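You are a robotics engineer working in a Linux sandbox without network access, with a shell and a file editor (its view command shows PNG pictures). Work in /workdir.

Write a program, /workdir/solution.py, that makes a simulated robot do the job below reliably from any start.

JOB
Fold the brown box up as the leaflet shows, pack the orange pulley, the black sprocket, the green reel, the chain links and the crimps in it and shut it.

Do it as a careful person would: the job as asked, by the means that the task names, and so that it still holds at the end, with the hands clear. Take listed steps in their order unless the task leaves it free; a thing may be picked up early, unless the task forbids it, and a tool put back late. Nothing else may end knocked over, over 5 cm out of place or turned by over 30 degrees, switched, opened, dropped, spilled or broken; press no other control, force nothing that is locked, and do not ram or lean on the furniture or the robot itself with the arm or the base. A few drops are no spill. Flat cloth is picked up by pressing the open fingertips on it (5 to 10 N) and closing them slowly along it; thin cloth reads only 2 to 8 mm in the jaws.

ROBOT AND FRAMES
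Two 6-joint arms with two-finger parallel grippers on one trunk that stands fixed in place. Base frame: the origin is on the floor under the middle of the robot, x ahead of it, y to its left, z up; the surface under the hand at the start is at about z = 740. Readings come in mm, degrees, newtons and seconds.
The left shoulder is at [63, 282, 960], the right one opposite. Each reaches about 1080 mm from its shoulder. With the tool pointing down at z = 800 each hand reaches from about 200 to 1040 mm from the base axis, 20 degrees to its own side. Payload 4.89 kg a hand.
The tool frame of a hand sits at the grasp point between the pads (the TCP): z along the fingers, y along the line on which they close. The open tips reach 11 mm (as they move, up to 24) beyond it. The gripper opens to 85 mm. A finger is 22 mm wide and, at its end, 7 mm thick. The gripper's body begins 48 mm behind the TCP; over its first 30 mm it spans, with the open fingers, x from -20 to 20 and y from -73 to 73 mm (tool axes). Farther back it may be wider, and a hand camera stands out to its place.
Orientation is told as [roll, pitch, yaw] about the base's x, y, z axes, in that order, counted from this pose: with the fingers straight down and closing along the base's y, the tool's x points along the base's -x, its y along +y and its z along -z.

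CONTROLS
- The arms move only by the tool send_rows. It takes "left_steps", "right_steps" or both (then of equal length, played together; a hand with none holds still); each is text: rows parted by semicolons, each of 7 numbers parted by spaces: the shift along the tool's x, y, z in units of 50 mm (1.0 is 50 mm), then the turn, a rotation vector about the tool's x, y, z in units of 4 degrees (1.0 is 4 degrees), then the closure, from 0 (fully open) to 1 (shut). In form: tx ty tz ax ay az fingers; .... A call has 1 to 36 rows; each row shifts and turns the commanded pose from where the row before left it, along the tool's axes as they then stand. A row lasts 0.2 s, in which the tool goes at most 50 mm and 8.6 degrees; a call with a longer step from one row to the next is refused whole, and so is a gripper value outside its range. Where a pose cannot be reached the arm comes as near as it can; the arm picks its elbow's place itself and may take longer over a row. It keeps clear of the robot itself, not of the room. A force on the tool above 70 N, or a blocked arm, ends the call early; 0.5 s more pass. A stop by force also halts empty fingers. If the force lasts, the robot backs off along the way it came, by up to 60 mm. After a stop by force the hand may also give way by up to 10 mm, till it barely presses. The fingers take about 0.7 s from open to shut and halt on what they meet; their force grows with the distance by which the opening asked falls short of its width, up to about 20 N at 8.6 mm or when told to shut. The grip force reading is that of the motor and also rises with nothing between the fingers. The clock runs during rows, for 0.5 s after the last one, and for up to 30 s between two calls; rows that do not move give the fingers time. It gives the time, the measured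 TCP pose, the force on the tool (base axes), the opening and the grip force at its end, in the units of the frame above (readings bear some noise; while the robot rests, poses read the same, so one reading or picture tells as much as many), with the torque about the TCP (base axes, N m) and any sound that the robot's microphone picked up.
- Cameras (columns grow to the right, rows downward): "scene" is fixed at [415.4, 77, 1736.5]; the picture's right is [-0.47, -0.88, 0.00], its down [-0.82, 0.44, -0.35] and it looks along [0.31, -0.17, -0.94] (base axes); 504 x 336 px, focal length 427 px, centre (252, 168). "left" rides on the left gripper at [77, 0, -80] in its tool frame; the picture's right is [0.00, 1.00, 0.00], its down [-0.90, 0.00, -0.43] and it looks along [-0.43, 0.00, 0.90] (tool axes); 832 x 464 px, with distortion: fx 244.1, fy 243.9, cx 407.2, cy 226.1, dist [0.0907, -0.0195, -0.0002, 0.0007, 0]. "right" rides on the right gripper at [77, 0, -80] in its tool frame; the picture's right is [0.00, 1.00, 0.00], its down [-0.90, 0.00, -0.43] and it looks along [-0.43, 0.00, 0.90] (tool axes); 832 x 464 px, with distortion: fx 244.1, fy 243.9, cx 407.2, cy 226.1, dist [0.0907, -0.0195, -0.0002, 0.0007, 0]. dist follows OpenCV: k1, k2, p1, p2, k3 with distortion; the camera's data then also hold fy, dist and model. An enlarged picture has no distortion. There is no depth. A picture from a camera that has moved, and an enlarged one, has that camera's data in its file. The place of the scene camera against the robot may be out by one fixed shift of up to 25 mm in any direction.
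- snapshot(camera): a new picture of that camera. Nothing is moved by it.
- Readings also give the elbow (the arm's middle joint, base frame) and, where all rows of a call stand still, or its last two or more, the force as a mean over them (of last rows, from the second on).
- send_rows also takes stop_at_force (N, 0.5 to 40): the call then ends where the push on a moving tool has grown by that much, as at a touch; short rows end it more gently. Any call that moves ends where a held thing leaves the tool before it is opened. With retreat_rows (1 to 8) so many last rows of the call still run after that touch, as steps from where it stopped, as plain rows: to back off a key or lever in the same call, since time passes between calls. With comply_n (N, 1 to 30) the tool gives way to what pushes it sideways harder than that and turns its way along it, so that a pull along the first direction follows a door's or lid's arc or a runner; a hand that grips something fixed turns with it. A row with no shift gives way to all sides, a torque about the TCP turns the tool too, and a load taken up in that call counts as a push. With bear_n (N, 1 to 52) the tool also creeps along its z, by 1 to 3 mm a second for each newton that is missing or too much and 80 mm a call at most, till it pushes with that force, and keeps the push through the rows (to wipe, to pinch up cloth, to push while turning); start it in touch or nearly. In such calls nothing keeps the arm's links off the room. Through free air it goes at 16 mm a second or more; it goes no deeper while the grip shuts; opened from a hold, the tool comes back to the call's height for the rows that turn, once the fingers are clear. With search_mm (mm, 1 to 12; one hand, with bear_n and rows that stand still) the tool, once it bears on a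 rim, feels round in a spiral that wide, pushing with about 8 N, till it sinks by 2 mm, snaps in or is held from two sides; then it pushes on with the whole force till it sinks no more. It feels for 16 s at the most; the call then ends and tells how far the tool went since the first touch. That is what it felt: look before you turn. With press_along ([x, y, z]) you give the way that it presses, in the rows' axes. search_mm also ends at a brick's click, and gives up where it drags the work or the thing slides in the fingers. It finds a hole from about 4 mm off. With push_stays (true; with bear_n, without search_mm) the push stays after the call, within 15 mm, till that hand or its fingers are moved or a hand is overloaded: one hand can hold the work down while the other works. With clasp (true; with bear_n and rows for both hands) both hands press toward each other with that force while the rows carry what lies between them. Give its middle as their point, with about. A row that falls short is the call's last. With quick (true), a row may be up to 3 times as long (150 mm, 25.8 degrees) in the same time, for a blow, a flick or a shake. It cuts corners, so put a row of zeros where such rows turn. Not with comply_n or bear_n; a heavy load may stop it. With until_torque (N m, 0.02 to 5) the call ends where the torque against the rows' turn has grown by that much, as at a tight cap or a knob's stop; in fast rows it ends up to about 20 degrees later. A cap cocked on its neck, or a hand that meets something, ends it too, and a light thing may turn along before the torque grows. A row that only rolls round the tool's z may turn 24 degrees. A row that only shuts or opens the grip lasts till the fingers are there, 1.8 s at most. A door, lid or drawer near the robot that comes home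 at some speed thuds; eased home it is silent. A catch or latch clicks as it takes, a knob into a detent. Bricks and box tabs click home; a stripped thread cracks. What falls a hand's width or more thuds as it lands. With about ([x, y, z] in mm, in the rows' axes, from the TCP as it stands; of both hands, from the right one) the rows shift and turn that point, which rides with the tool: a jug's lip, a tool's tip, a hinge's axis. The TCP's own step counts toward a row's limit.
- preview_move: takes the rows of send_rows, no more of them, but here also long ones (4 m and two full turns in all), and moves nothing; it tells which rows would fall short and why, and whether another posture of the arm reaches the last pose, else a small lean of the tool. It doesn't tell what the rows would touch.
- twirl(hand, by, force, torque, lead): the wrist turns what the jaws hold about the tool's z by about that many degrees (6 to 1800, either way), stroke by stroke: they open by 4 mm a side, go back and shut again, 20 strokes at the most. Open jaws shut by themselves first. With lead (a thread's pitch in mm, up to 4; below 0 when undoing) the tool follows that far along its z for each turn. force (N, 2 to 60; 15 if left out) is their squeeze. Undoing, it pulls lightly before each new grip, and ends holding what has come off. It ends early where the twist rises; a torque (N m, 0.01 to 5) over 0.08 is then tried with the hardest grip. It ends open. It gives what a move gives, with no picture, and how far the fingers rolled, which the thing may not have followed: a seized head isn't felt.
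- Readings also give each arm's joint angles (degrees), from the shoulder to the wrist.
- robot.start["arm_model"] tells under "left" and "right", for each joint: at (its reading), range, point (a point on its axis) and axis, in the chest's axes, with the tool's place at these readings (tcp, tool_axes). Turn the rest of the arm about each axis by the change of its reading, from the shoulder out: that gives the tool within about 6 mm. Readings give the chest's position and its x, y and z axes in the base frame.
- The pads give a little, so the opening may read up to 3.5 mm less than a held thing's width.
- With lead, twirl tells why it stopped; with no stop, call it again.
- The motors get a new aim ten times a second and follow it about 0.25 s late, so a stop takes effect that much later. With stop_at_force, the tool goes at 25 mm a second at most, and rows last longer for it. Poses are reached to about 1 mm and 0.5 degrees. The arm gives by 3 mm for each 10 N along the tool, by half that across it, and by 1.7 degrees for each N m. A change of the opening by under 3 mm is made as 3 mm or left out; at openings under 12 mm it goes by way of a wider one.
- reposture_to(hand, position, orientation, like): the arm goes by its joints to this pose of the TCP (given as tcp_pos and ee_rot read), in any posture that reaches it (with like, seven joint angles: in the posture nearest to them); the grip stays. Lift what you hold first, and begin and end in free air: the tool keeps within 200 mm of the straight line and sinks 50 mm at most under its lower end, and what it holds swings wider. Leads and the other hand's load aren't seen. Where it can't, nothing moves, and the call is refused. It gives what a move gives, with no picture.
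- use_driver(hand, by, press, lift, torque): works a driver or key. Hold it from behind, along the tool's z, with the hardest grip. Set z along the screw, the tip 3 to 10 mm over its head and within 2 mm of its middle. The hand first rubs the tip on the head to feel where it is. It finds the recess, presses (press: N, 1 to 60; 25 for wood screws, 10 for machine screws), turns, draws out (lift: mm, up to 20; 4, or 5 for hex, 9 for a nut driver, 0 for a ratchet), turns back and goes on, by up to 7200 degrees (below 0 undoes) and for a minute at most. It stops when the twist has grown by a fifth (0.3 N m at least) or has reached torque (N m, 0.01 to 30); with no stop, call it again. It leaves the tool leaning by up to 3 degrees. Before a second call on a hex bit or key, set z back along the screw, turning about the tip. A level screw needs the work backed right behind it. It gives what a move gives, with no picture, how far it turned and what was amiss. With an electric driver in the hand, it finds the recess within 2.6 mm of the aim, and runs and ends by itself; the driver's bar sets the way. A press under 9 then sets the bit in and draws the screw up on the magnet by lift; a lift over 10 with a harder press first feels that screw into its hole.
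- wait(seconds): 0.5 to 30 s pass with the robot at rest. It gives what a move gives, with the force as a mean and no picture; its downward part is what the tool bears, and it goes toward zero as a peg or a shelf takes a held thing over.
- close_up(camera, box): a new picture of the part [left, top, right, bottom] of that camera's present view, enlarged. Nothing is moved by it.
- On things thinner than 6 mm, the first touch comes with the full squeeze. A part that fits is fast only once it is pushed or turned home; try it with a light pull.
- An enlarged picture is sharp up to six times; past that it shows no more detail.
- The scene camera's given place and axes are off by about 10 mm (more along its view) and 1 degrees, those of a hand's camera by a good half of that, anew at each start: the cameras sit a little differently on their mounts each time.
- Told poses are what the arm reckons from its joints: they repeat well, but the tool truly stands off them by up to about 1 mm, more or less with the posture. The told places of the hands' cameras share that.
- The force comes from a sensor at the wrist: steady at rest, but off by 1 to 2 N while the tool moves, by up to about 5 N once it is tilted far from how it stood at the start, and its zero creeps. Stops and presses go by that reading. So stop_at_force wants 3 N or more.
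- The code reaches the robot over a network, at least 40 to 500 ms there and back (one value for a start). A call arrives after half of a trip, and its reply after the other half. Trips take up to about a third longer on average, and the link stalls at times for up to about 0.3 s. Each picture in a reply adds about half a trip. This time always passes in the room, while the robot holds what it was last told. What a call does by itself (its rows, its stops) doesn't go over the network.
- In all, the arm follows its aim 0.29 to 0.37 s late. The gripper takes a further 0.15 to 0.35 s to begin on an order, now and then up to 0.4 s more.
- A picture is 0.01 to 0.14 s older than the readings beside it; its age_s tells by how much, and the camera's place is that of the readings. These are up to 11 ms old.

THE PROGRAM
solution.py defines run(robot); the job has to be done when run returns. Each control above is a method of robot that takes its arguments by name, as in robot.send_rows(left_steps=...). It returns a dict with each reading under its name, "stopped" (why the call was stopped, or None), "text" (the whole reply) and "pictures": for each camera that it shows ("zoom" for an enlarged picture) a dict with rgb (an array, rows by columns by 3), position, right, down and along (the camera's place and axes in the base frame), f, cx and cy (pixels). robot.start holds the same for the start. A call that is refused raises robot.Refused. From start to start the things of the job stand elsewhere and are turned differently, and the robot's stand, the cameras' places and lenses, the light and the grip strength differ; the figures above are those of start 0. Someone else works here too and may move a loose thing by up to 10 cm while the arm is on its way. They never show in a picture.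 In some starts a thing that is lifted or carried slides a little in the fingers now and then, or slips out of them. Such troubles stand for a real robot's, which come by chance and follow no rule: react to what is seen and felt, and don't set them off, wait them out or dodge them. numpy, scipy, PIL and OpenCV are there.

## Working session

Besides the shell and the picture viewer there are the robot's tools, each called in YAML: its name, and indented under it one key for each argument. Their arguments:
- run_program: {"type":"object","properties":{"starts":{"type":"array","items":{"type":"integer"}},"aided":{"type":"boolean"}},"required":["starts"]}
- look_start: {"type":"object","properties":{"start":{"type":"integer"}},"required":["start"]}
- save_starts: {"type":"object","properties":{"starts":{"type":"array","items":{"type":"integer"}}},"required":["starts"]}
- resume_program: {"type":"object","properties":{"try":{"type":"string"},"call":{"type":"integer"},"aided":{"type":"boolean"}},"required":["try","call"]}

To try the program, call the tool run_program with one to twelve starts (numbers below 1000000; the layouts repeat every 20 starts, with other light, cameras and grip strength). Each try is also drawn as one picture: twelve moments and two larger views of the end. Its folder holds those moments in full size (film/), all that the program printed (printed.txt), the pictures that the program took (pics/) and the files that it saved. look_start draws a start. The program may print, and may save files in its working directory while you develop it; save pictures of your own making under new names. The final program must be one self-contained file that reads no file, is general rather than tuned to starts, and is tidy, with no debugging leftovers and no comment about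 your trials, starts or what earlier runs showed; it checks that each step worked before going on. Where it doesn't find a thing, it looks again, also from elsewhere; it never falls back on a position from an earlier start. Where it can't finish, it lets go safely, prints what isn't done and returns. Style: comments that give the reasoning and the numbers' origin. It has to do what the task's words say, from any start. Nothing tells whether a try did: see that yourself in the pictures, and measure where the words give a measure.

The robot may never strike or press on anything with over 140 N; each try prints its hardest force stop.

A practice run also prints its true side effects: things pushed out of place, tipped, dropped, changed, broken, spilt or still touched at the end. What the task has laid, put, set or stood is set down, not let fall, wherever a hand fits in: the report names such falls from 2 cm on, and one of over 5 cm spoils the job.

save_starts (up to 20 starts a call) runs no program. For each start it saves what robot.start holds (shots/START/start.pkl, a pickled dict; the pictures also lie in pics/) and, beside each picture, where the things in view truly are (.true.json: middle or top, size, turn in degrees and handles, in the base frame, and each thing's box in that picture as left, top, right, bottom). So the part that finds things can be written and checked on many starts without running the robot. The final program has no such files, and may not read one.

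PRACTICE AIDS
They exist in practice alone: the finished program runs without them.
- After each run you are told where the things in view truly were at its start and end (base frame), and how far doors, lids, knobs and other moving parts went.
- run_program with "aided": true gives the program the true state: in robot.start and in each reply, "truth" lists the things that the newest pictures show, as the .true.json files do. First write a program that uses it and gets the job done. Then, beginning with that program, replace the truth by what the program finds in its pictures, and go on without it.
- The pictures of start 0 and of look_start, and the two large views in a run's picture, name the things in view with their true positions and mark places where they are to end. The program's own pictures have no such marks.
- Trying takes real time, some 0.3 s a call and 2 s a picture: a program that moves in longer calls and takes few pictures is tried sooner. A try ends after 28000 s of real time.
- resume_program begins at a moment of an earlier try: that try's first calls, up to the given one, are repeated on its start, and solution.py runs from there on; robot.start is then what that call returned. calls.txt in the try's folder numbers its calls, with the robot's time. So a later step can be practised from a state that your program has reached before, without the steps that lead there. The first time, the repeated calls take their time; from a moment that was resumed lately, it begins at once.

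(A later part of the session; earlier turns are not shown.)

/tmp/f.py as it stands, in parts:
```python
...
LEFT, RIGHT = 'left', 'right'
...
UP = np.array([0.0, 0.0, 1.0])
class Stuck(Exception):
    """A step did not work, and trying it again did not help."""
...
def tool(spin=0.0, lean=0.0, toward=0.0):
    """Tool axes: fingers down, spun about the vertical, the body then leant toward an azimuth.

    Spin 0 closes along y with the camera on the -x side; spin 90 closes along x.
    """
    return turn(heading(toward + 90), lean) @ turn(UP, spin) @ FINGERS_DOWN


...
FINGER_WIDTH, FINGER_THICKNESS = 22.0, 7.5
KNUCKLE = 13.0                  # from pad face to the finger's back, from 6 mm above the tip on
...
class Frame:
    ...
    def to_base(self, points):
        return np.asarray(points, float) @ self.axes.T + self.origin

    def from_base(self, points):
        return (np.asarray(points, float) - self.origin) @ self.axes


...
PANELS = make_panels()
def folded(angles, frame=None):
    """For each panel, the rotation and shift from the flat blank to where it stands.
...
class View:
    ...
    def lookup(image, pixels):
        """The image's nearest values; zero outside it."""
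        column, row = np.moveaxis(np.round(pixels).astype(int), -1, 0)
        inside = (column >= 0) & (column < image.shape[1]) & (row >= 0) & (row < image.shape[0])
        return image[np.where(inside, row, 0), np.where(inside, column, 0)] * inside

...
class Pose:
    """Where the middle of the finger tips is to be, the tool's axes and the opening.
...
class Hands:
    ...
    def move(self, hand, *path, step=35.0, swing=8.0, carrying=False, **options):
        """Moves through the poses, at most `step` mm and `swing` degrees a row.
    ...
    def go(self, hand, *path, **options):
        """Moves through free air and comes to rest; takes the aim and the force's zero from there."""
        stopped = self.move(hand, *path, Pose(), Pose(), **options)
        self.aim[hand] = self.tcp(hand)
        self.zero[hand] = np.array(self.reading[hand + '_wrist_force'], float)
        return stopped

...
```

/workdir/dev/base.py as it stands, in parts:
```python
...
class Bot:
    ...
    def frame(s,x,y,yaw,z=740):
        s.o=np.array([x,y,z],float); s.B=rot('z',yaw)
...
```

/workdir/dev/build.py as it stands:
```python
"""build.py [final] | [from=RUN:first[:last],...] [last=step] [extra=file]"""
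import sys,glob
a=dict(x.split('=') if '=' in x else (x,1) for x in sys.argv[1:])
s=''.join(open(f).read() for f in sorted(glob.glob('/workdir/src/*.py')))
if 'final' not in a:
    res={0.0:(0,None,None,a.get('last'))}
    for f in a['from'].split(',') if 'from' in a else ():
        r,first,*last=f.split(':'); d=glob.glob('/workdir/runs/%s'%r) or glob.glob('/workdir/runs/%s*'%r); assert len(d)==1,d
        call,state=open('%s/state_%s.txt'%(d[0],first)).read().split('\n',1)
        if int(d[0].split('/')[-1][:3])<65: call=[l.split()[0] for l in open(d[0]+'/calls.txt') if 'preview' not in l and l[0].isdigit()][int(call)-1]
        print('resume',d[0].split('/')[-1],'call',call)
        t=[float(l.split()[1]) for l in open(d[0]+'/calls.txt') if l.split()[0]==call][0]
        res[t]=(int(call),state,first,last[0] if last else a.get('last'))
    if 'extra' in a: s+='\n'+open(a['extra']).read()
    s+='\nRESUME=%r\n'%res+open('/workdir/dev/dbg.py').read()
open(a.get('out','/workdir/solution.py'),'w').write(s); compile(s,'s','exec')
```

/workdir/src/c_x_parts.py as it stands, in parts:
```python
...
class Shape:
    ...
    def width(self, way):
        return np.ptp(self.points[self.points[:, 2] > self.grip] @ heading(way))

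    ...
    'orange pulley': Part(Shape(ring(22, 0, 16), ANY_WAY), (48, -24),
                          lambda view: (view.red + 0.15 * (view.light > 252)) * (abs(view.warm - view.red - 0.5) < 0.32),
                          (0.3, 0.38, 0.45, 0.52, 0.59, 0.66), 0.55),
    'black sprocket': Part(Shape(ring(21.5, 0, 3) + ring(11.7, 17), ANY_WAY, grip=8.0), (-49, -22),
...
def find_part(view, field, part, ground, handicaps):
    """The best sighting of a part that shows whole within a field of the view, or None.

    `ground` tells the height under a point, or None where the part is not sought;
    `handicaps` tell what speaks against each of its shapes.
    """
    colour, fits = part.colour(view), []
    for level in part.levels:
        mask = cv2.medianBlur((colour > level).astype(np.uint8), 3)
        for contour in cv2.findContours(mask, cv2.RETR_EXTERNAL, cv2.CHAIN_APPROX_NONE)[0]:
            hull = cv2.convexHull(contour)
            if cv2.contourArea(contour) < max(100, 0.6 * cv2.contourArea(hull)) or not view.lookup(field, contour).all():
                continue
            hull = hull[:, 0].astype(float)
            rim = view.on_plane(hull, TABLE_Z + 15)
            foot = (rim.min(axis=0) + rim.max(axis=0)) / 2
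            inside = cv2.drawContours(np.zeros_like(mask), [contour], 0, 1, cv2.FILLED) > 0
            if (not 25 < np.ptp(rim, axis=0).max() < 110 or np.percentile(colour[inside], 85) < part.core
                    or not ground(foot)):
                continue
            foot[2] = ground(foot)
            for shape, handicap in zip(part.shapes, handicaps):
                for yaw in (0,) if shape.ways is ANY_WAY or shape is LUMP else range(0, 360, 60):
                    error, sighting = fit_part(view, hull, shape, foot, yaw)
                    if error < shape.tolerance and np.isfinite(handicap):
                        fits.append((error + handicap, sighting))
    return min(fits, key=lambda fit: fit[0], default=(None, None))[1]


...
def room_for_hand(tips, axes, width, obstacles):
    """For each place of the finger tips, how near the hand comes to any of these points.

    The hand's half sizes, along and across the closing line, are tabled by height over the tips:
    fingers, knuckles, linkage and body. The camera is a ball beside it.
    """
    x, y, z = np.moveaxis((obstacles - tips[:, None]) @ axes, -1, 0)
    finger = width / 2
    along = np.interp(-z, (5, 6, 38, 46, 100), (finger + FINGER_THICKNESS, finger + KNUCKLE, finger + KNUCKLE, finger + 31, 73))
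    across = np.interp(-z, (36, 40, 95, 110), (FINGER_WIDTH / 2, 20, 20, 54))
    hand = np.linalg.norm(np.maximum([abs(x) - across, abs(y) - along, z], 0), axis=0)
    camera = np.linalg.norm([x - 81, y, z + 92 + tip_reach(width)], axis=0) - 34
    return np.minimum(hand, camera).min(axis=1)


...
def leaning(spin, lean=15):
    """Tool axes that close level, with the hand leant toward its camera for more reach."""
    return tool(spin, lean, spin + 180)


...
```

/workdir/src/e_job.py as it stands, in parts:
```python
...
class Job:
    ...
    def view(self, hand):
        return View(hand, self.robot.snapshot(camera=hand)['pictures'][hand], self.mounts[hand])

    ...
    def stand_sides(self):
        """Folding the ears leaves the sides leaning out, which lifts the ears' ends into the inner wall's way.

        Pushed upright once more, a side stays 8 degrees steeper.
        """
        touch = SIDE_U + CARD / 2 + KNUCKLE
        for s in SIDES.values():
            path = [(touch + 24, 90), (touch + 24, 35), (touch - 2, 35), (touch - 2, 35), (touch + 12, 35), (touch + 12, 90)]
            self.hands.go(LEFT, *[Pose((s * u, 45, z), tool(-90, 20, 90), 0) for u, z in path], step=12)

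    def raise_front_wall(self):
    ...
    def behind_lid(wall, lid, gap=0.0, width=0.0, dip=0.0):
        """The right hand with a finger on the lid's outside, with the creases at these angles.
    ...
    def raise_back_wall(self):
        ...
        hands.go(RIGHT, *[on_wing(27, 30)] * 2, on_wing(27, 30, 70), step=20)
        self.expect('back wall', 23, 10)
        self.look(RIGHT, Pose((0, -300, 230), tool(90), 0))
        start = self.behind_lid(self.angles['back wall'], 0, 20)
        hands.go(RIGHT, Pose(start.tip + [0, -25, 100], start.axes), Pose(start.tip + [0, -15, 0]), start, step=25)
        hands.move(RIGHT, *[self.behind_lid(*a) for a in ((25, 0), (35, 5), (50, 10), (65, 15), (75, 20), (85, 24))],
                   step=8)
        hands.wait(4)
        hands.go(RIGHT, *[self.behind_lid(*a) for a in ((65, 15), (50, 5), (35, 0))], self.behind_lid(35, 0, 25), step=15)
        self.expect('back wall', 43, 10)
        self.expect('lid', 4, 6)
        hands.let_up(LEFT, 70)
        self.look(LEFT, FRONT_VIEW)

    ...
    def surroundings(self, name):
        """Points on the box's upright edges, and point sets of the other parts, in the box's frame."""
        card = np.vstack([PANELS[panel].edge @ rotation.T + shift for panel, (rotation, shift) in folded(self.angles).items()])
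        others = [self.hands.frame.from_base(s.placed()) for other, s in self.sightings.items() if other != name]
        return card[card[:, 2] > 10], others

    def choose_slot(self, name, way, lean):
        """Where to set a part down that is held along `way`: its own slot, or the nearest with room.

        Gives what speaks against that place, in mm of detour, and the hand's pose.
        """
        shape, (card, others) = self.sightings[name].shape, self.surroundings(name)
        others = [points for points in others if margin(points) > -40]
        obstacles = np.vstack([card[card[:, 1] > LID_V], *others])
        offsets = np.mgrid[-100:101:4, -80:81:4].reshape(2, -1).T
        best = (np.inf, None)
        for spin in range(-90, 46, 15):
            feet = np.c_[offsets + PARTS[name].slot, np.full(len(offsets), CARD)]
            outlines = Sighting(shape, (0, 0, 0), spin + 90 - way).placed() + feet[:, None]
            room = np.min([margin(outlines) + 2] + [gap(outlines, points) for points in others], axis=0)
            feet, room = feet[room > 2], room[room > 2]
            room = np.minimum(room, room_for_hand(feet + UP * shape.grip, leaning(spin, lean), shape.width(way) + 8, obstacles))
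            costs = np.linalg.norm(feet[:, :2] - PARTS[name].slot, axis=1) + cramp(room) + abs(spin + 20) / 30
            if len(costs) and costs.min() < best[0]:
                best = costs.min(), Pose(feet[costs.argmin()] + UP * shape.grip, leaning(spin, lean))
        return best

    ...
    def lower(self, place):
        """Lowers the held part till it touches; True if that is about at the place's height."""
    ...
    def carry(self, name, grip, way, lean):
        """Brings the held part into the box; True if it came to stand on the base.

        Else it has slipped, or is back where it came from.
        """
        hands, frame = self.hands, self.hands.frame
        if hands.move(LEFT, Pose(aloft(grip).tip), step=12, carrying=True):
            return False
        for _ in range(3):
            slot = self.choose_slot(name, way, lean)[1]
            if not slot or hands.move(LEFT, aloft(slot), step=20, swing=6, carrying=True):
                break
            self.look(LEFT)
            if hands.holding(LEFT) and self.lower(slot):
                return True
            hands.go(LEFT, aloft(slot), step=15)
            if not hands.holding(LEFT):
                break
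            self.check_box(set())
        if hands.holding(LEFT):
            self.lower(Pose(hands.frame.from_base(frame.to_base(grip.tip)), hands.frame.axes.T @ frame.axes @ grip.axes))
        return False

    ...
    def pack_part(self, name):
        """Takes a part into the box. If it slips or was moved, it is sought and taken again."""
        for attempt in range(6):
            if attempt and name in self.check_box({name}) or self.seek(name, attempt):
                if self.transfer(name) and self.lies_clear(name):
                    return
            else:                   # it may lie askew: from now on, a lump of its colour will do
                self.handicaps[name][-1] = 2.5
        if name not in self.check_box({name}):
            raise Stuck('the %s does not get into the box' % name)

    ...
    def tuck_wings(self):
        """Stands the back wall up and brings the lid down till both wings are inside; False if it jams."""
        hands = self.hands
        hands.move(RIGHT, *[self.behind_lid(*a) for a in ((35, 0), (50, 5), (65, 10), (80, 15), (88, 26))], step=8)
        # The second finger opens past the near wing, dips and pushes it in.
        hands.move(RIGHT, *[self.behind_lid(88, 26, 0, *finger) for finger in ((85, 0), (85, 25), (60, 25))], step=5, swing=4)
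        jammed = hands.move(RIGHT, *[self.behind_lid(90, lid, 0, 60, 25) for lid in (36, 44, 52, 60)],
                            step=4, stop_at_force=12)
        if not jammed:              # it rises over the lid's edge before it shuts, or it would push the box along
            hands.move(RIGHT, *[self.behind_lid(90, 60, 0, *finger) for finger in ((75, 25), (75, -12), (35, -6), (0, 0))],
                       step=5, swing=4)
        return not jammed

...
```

```bash
cd /workdir && cp -r src src_v2 && python3 - <<'E'
def rep(f,a,b):
    s=open(f).read(); assert s.count(a)==1,(f,a); open(f,'w').write(s.replace(a,b))
f='src/c_x_parts.py'
rep(f,"""                          lambda view: (view.red + 0.15 * (view.light > 252)) * (abs(view.warm - view.red - 0.5) < 0.32),
""","""                          lambda view: ((view.red + 0.15 * (view.light > 252))
                                        * (abs(view.warm - view.red - 0.5) < 0.32)),
""")
rep(f,"""            if cv2.contourArea(contour) < max(100, 0.6 * cv2.contourArea(hull)) or not view.lookup(field, contour).all():
""","""            solid = cv2.contourArea(contour) >= max(100, 0.6 * cv2.contourArea(hull))
            if not solid or not view.lookup(field, contour).all():
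""")
rep(f,"""    along = np.interp(-z, (5, 6, 38, 46, 100), (finger + FINGER_THICKNESS, finger + KNUCKLE, finger + KNUCKLE, finger + 31, 73))
""","""    along = finger + np.interp(-z, (5, 6, 38, 46, 100), (FINGER_THICKNESS, KNUCKLE, KNUCKLE, 31, 73 - finger))
""")
f='src/e_job.py'
rep(f,"""            path = [(touch + 24, 90), (touch + 24, 35), (touch - 2, 35), (touch - 2, 35), (touch + 12, 35), (touch + 12, 90)]
            self.hands.go(LEFT, *[Pose((s * u, 45, z), tool(-90, 20, 90), 0) for u, z in path], step=12)
""","""            path = [(24, 90), (24, 35), (-2, 35), (-2, 35), (12, 35), (12, 90)]
            self.hands.go(LEFT, *[Pose((s * (touch + u), 45, z), tool(-90, 20, 90), 0) for u, z in path], step=12)
""")
rep(f,"""        hands.go(RIGHT, *[self.behind_lid(*a) for a in ((65, 15), (50, 5), (35, 0))], self.behind_lid(35, 0, 25), step=15)
""","""        hands.go(RIGHT, *[self.behind_lid(*a) for a in ((65, 15), (50, 5), (35, 0), (35, 0, 25))], step=15)
""")
rep(f,"""        card = np.vstack([PANELS[panel].edge @ rotation.T + shift for panel, (rotation, shift) in folded(self.angles).items()])
""","""        card = np.vstack([PANELS[panel].edge @ rotation.T + shift
                          for panel, (rotation, shift) in folded(self.angles).items()])
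""")
rep(f,"""            room = np.minimum(room, room_for_hand(feet + UP * shape.grip, leaning(spin, lean), shape.width(way) + 8, obstacles))
""","""            opening = shape.width(way) + 8
            room = np.minimum(room, room_for_hand(feet + UP * shape.grip, leaning(spin, lean), opening, obstacles))
""")
rep(f,"""            self.lower(Pose(hands.frame.from_base(frame.to_base(grip.tip)), hands.frame.axes.T @ frame.axes @ grip.axes))
""","""            tip, axes = frame.to_base(grip.tip), frame.axes @ grip.axes
            self.lower(Pose(hands.frame.from_base(tip), hands.frame.axes.T @ axes))
""")
rep(f,"""        hands.move(RIGHT, *[self.behind_lid(88, 26, 0, *finger) for finger in ((85, 0), (85, 25), (60, 25))], step=5, swing=4)
""","""        hands.move(RIGHT, *[self.behind_lid(88, 26, 0, *finger) for finger in ((85, 0), (85, 25), (60, 25))],
                   step=5, swing=4)
""")
rep(f,"""            hands.move(RIGHT, *[self.behind_lid(90, 60, 0, *finger) for finger in ((75, 25), (75, -12), (35, -6), (0, 0))],
                       step=5, swing=4)
""","""            fingers = (75, 25), (75, -12), (35, -6), (0, 0)
            hands.move(RIGHT, *[self.behind_lid(90, 60, 0, *finger) for finger in fingers], step=5, swing=4)
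""")
rep(f,"raise Stuck('the %s does not get into the box' % name)","raise Stuck('the %s cannot be packed' % name)")
E
awk 'length>120{print FILENAME": "FNR": "length}' src/*.py; python3 dev/build.py from=071_start64:shut_lid; ls runs | tail -12
```

```text
resume 071_start64 call 350
069_start55
070_start53
071_start56
071_start57
071_start58
071_start59
071_start62
071_start64
071_start67
071_start71
071_start74
071_start75
```

resume_program:
  try: "071_start64"
  call: 350
  aided: true

```text
start 64: the program ran to its end; ended at 935 s after 23 calls; force stops 0; side effects: none; picture: runs/072_start64/film.png
truly, at the start (base frame, mm): brown box middle [738.0, -177.0, 741.0], turned 171.0 degrees; orange pulley middle [665.0, 170.0, 758.0], turned -90.0 degrees; brown box inside top [738.0, -179.0, 743.0], turned 171.0 degrees; black sprocket middle [705.0, 90.0, 758.0], turned -90.0 degrees; green reel middle [750.0, 170.0, 759.0], turned -90.0 degrees; chain links middle [795.0, 90.0, 759.0], turned -90.0 degrees; crimps middle [840.0, 170.0, 759.0], turned -90.0 degrees; goods board middle [750.0, 130.0, 745.0], turned -90.0 degrees; brown box right back ear middle [610.0, -262.0, 741.0], turned to 0.0 degrees (shut 90.0, open 0.0); brown box back wall middle [721.0, -281.0, 741.0], turned to -0.0 degrees (shut 90.0, open 0.0); brown box right lid wing middle [603.0, -367.0, 741.0], turned to 0.0 degrees (shut 90.0, open 0.0); brown box lid middle [705.0, -380.0, 741.0], turned to 0.0 degrees (shut 90.0, open 0.0); brown box right side middle [626.0, -159.0, 741.0], turned to 0.0 degrees (shut 90.0, open 0.0); brown box right front ear middle [644.0, -53.0, 741.0], turned to -0.0 degrees (shut 90.0, open 0.0); brown box left back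 ear middle [832.0, -299.0, 741.0], turned to 0.0 degrees (shut 90.0, open 0.0); brown box lid flap middle [689.0, -475.0, 741.0], turned to 0.0 degrees (shut 90.0, open 0.0)
truly, at the end (base frame, mm): brown box lid middle [633.0, -103.0, 786.0], turned to 92.0 degrees (shut 90.0, open 0.0); brown box wall top middle [634.0, -20.0, 790.0], turned to 80.9 degrees (shut 90.0, open 0.0); brown box right lid wing middle [548.0, -99.0, 768.0], turned to 87.8 degrees (shut 90.0, open 0.0); brown box right side middle [544.0, -97.0, 766.0], turned to 89.6 degrees (shut 90.0, open 0.0); brown box inner wall middle [634.0, -23.0, 767.0], turned to 98.1 degrees (shut 90.0, open 0.0); brown box lid flap middle [634.0, -27.0, 763.0], turned to 88.3 degrees (shut 90.0, open 0.0); brown box front wall middle [634.0, -16.0, 766.0], turned to 89.5 degrees (shut 90.0, open 0.0); brown box right back ear middle [570.0, -173.0, 766.0], turned to 94.4 degrees (shut 90.0, open 0.0); brown box back wall middle [632.0, -179.0, 766.0], turned to 90.5 degrees (shut 90.0, open 0.0); brown box left side middle [722.0, -99.0, 766.0], turned to 89.6 degrees (shut 90.0, open 0.0); goods board middle [750.0, 130.0, 745.0], turned -90.0 degrees; box leaflet middle [966.0, -173.0, 885.0], turned -92.0 degrees
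truly, parts that move: brown box right back ear turns from 90 (shut) to 0 (open) degrees: 0 at the start, -10 to 172 on the way, 94.4 at the end; brown box back wall turns from 90 (shut) to 0 (open) degrees: -0 at the start, -0.1 to 90.5 on the way, 90.5 at the end; brown box right lid wing turns from 90 (shut) to 0 (open) degrees: 0 at the start, -1.5 to 110.6 on the way, 87.8 at the end; brown box lid turns from 90 (shut) to 0 (open) degrees: 0 at the start, -4 to 92 on the way, 92 at the end; brown box right side turns from 90 (shut) to 0 (open) degrees: 0 at the start, -0.2 to 139.3 on the way, 89.6 at the end; brown box right front ear turns from 90 (shut) to 0 (open) degrees: -0 at the start, -10 to 162.1 on the way, 89.6 at the end; brown box left back ear turns from 90 (shut) to 0 (open) degrees: 0 at the start, -9.2 to 172 on the way, 92.7 at the end; brown box lid flap turns from 90 (shut) to 0 (open) degrees: 0 at the start, 0 to 141.3 on the way, 88.3 at the end
== shut_lid call 350 t 0
  352 l (164, 0) [632.8 -96.5  -0.6] err [ 0.8  1.3 -0.1] ridge 82/81 flap 85/84 fw 90/90 iw 97/98 nfe 90/90 ffe 90/90 nw 65/65 lid 6/5 ns 89/89
  370 l (288, 0) [633.4 -97.9  -0.9] err [ 0.4 -0.1 -0.3] lid 88/92 nw 88/88 flap 88/88 nbe 84/94
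The box is folded, packed and shut.
  373 end [633.4 -97.9  -0.9] err [ 0.4 -0.1 -0.3] nbe 84/94
calls 373 t 934.8 cpu 0
```

View /workdir/runs/072_start64/film.png

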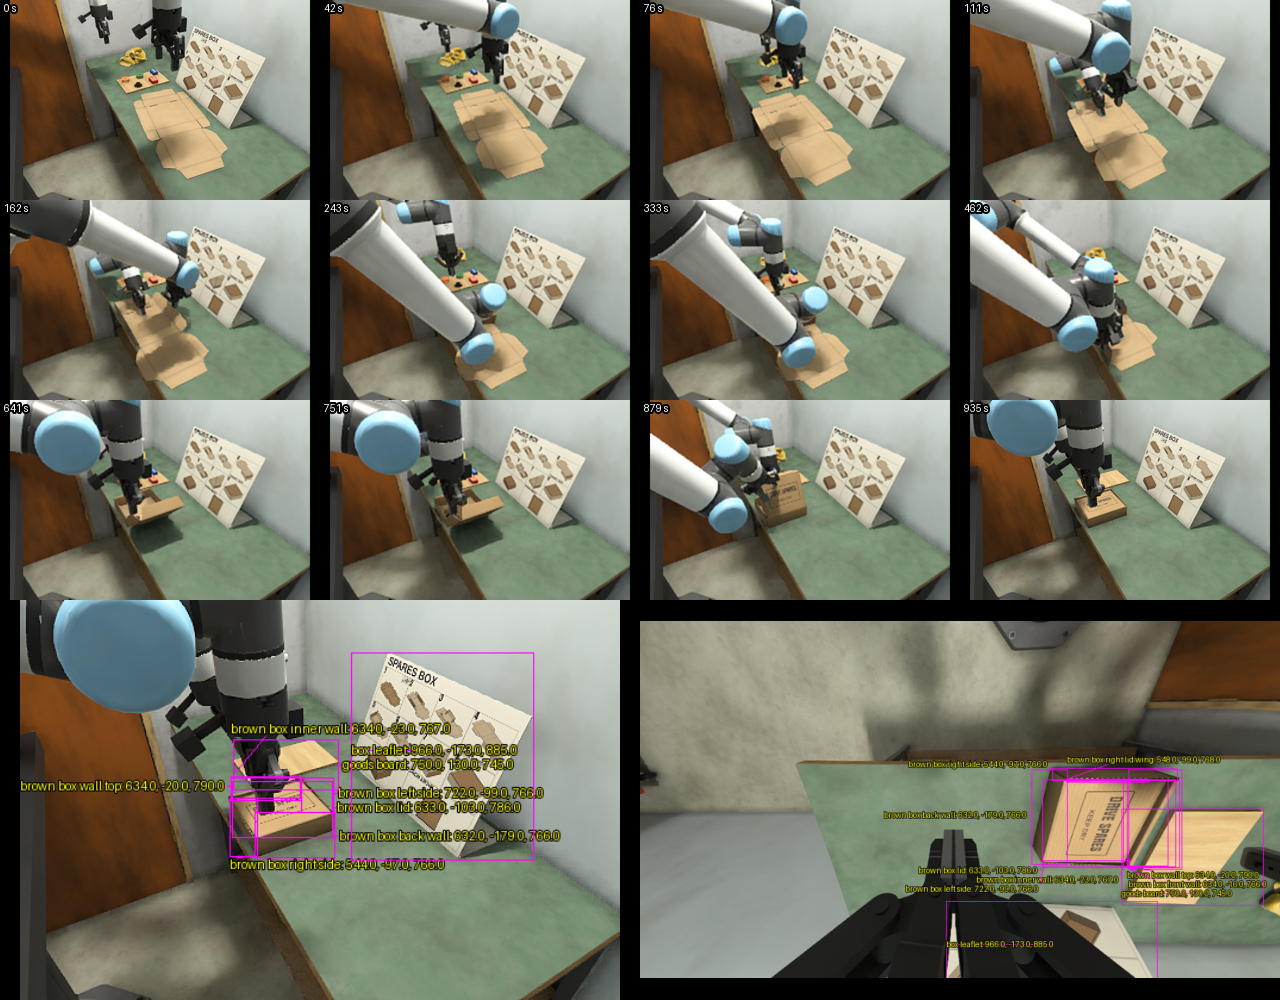

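```bash
cd /workdir && python3 dev/build.py final && wc solution.py && grep -n "truth\|open(\|print(" solution.py
```

```text
 1598  9623 77999 solution.py
1594:        print('Stopped: %s. Not done: %s.' % (trouble, ', '.join(s.__name__.replace('_', ' ') for s in steps)))
1596:        print('The box is folded, packed and shut.')
```

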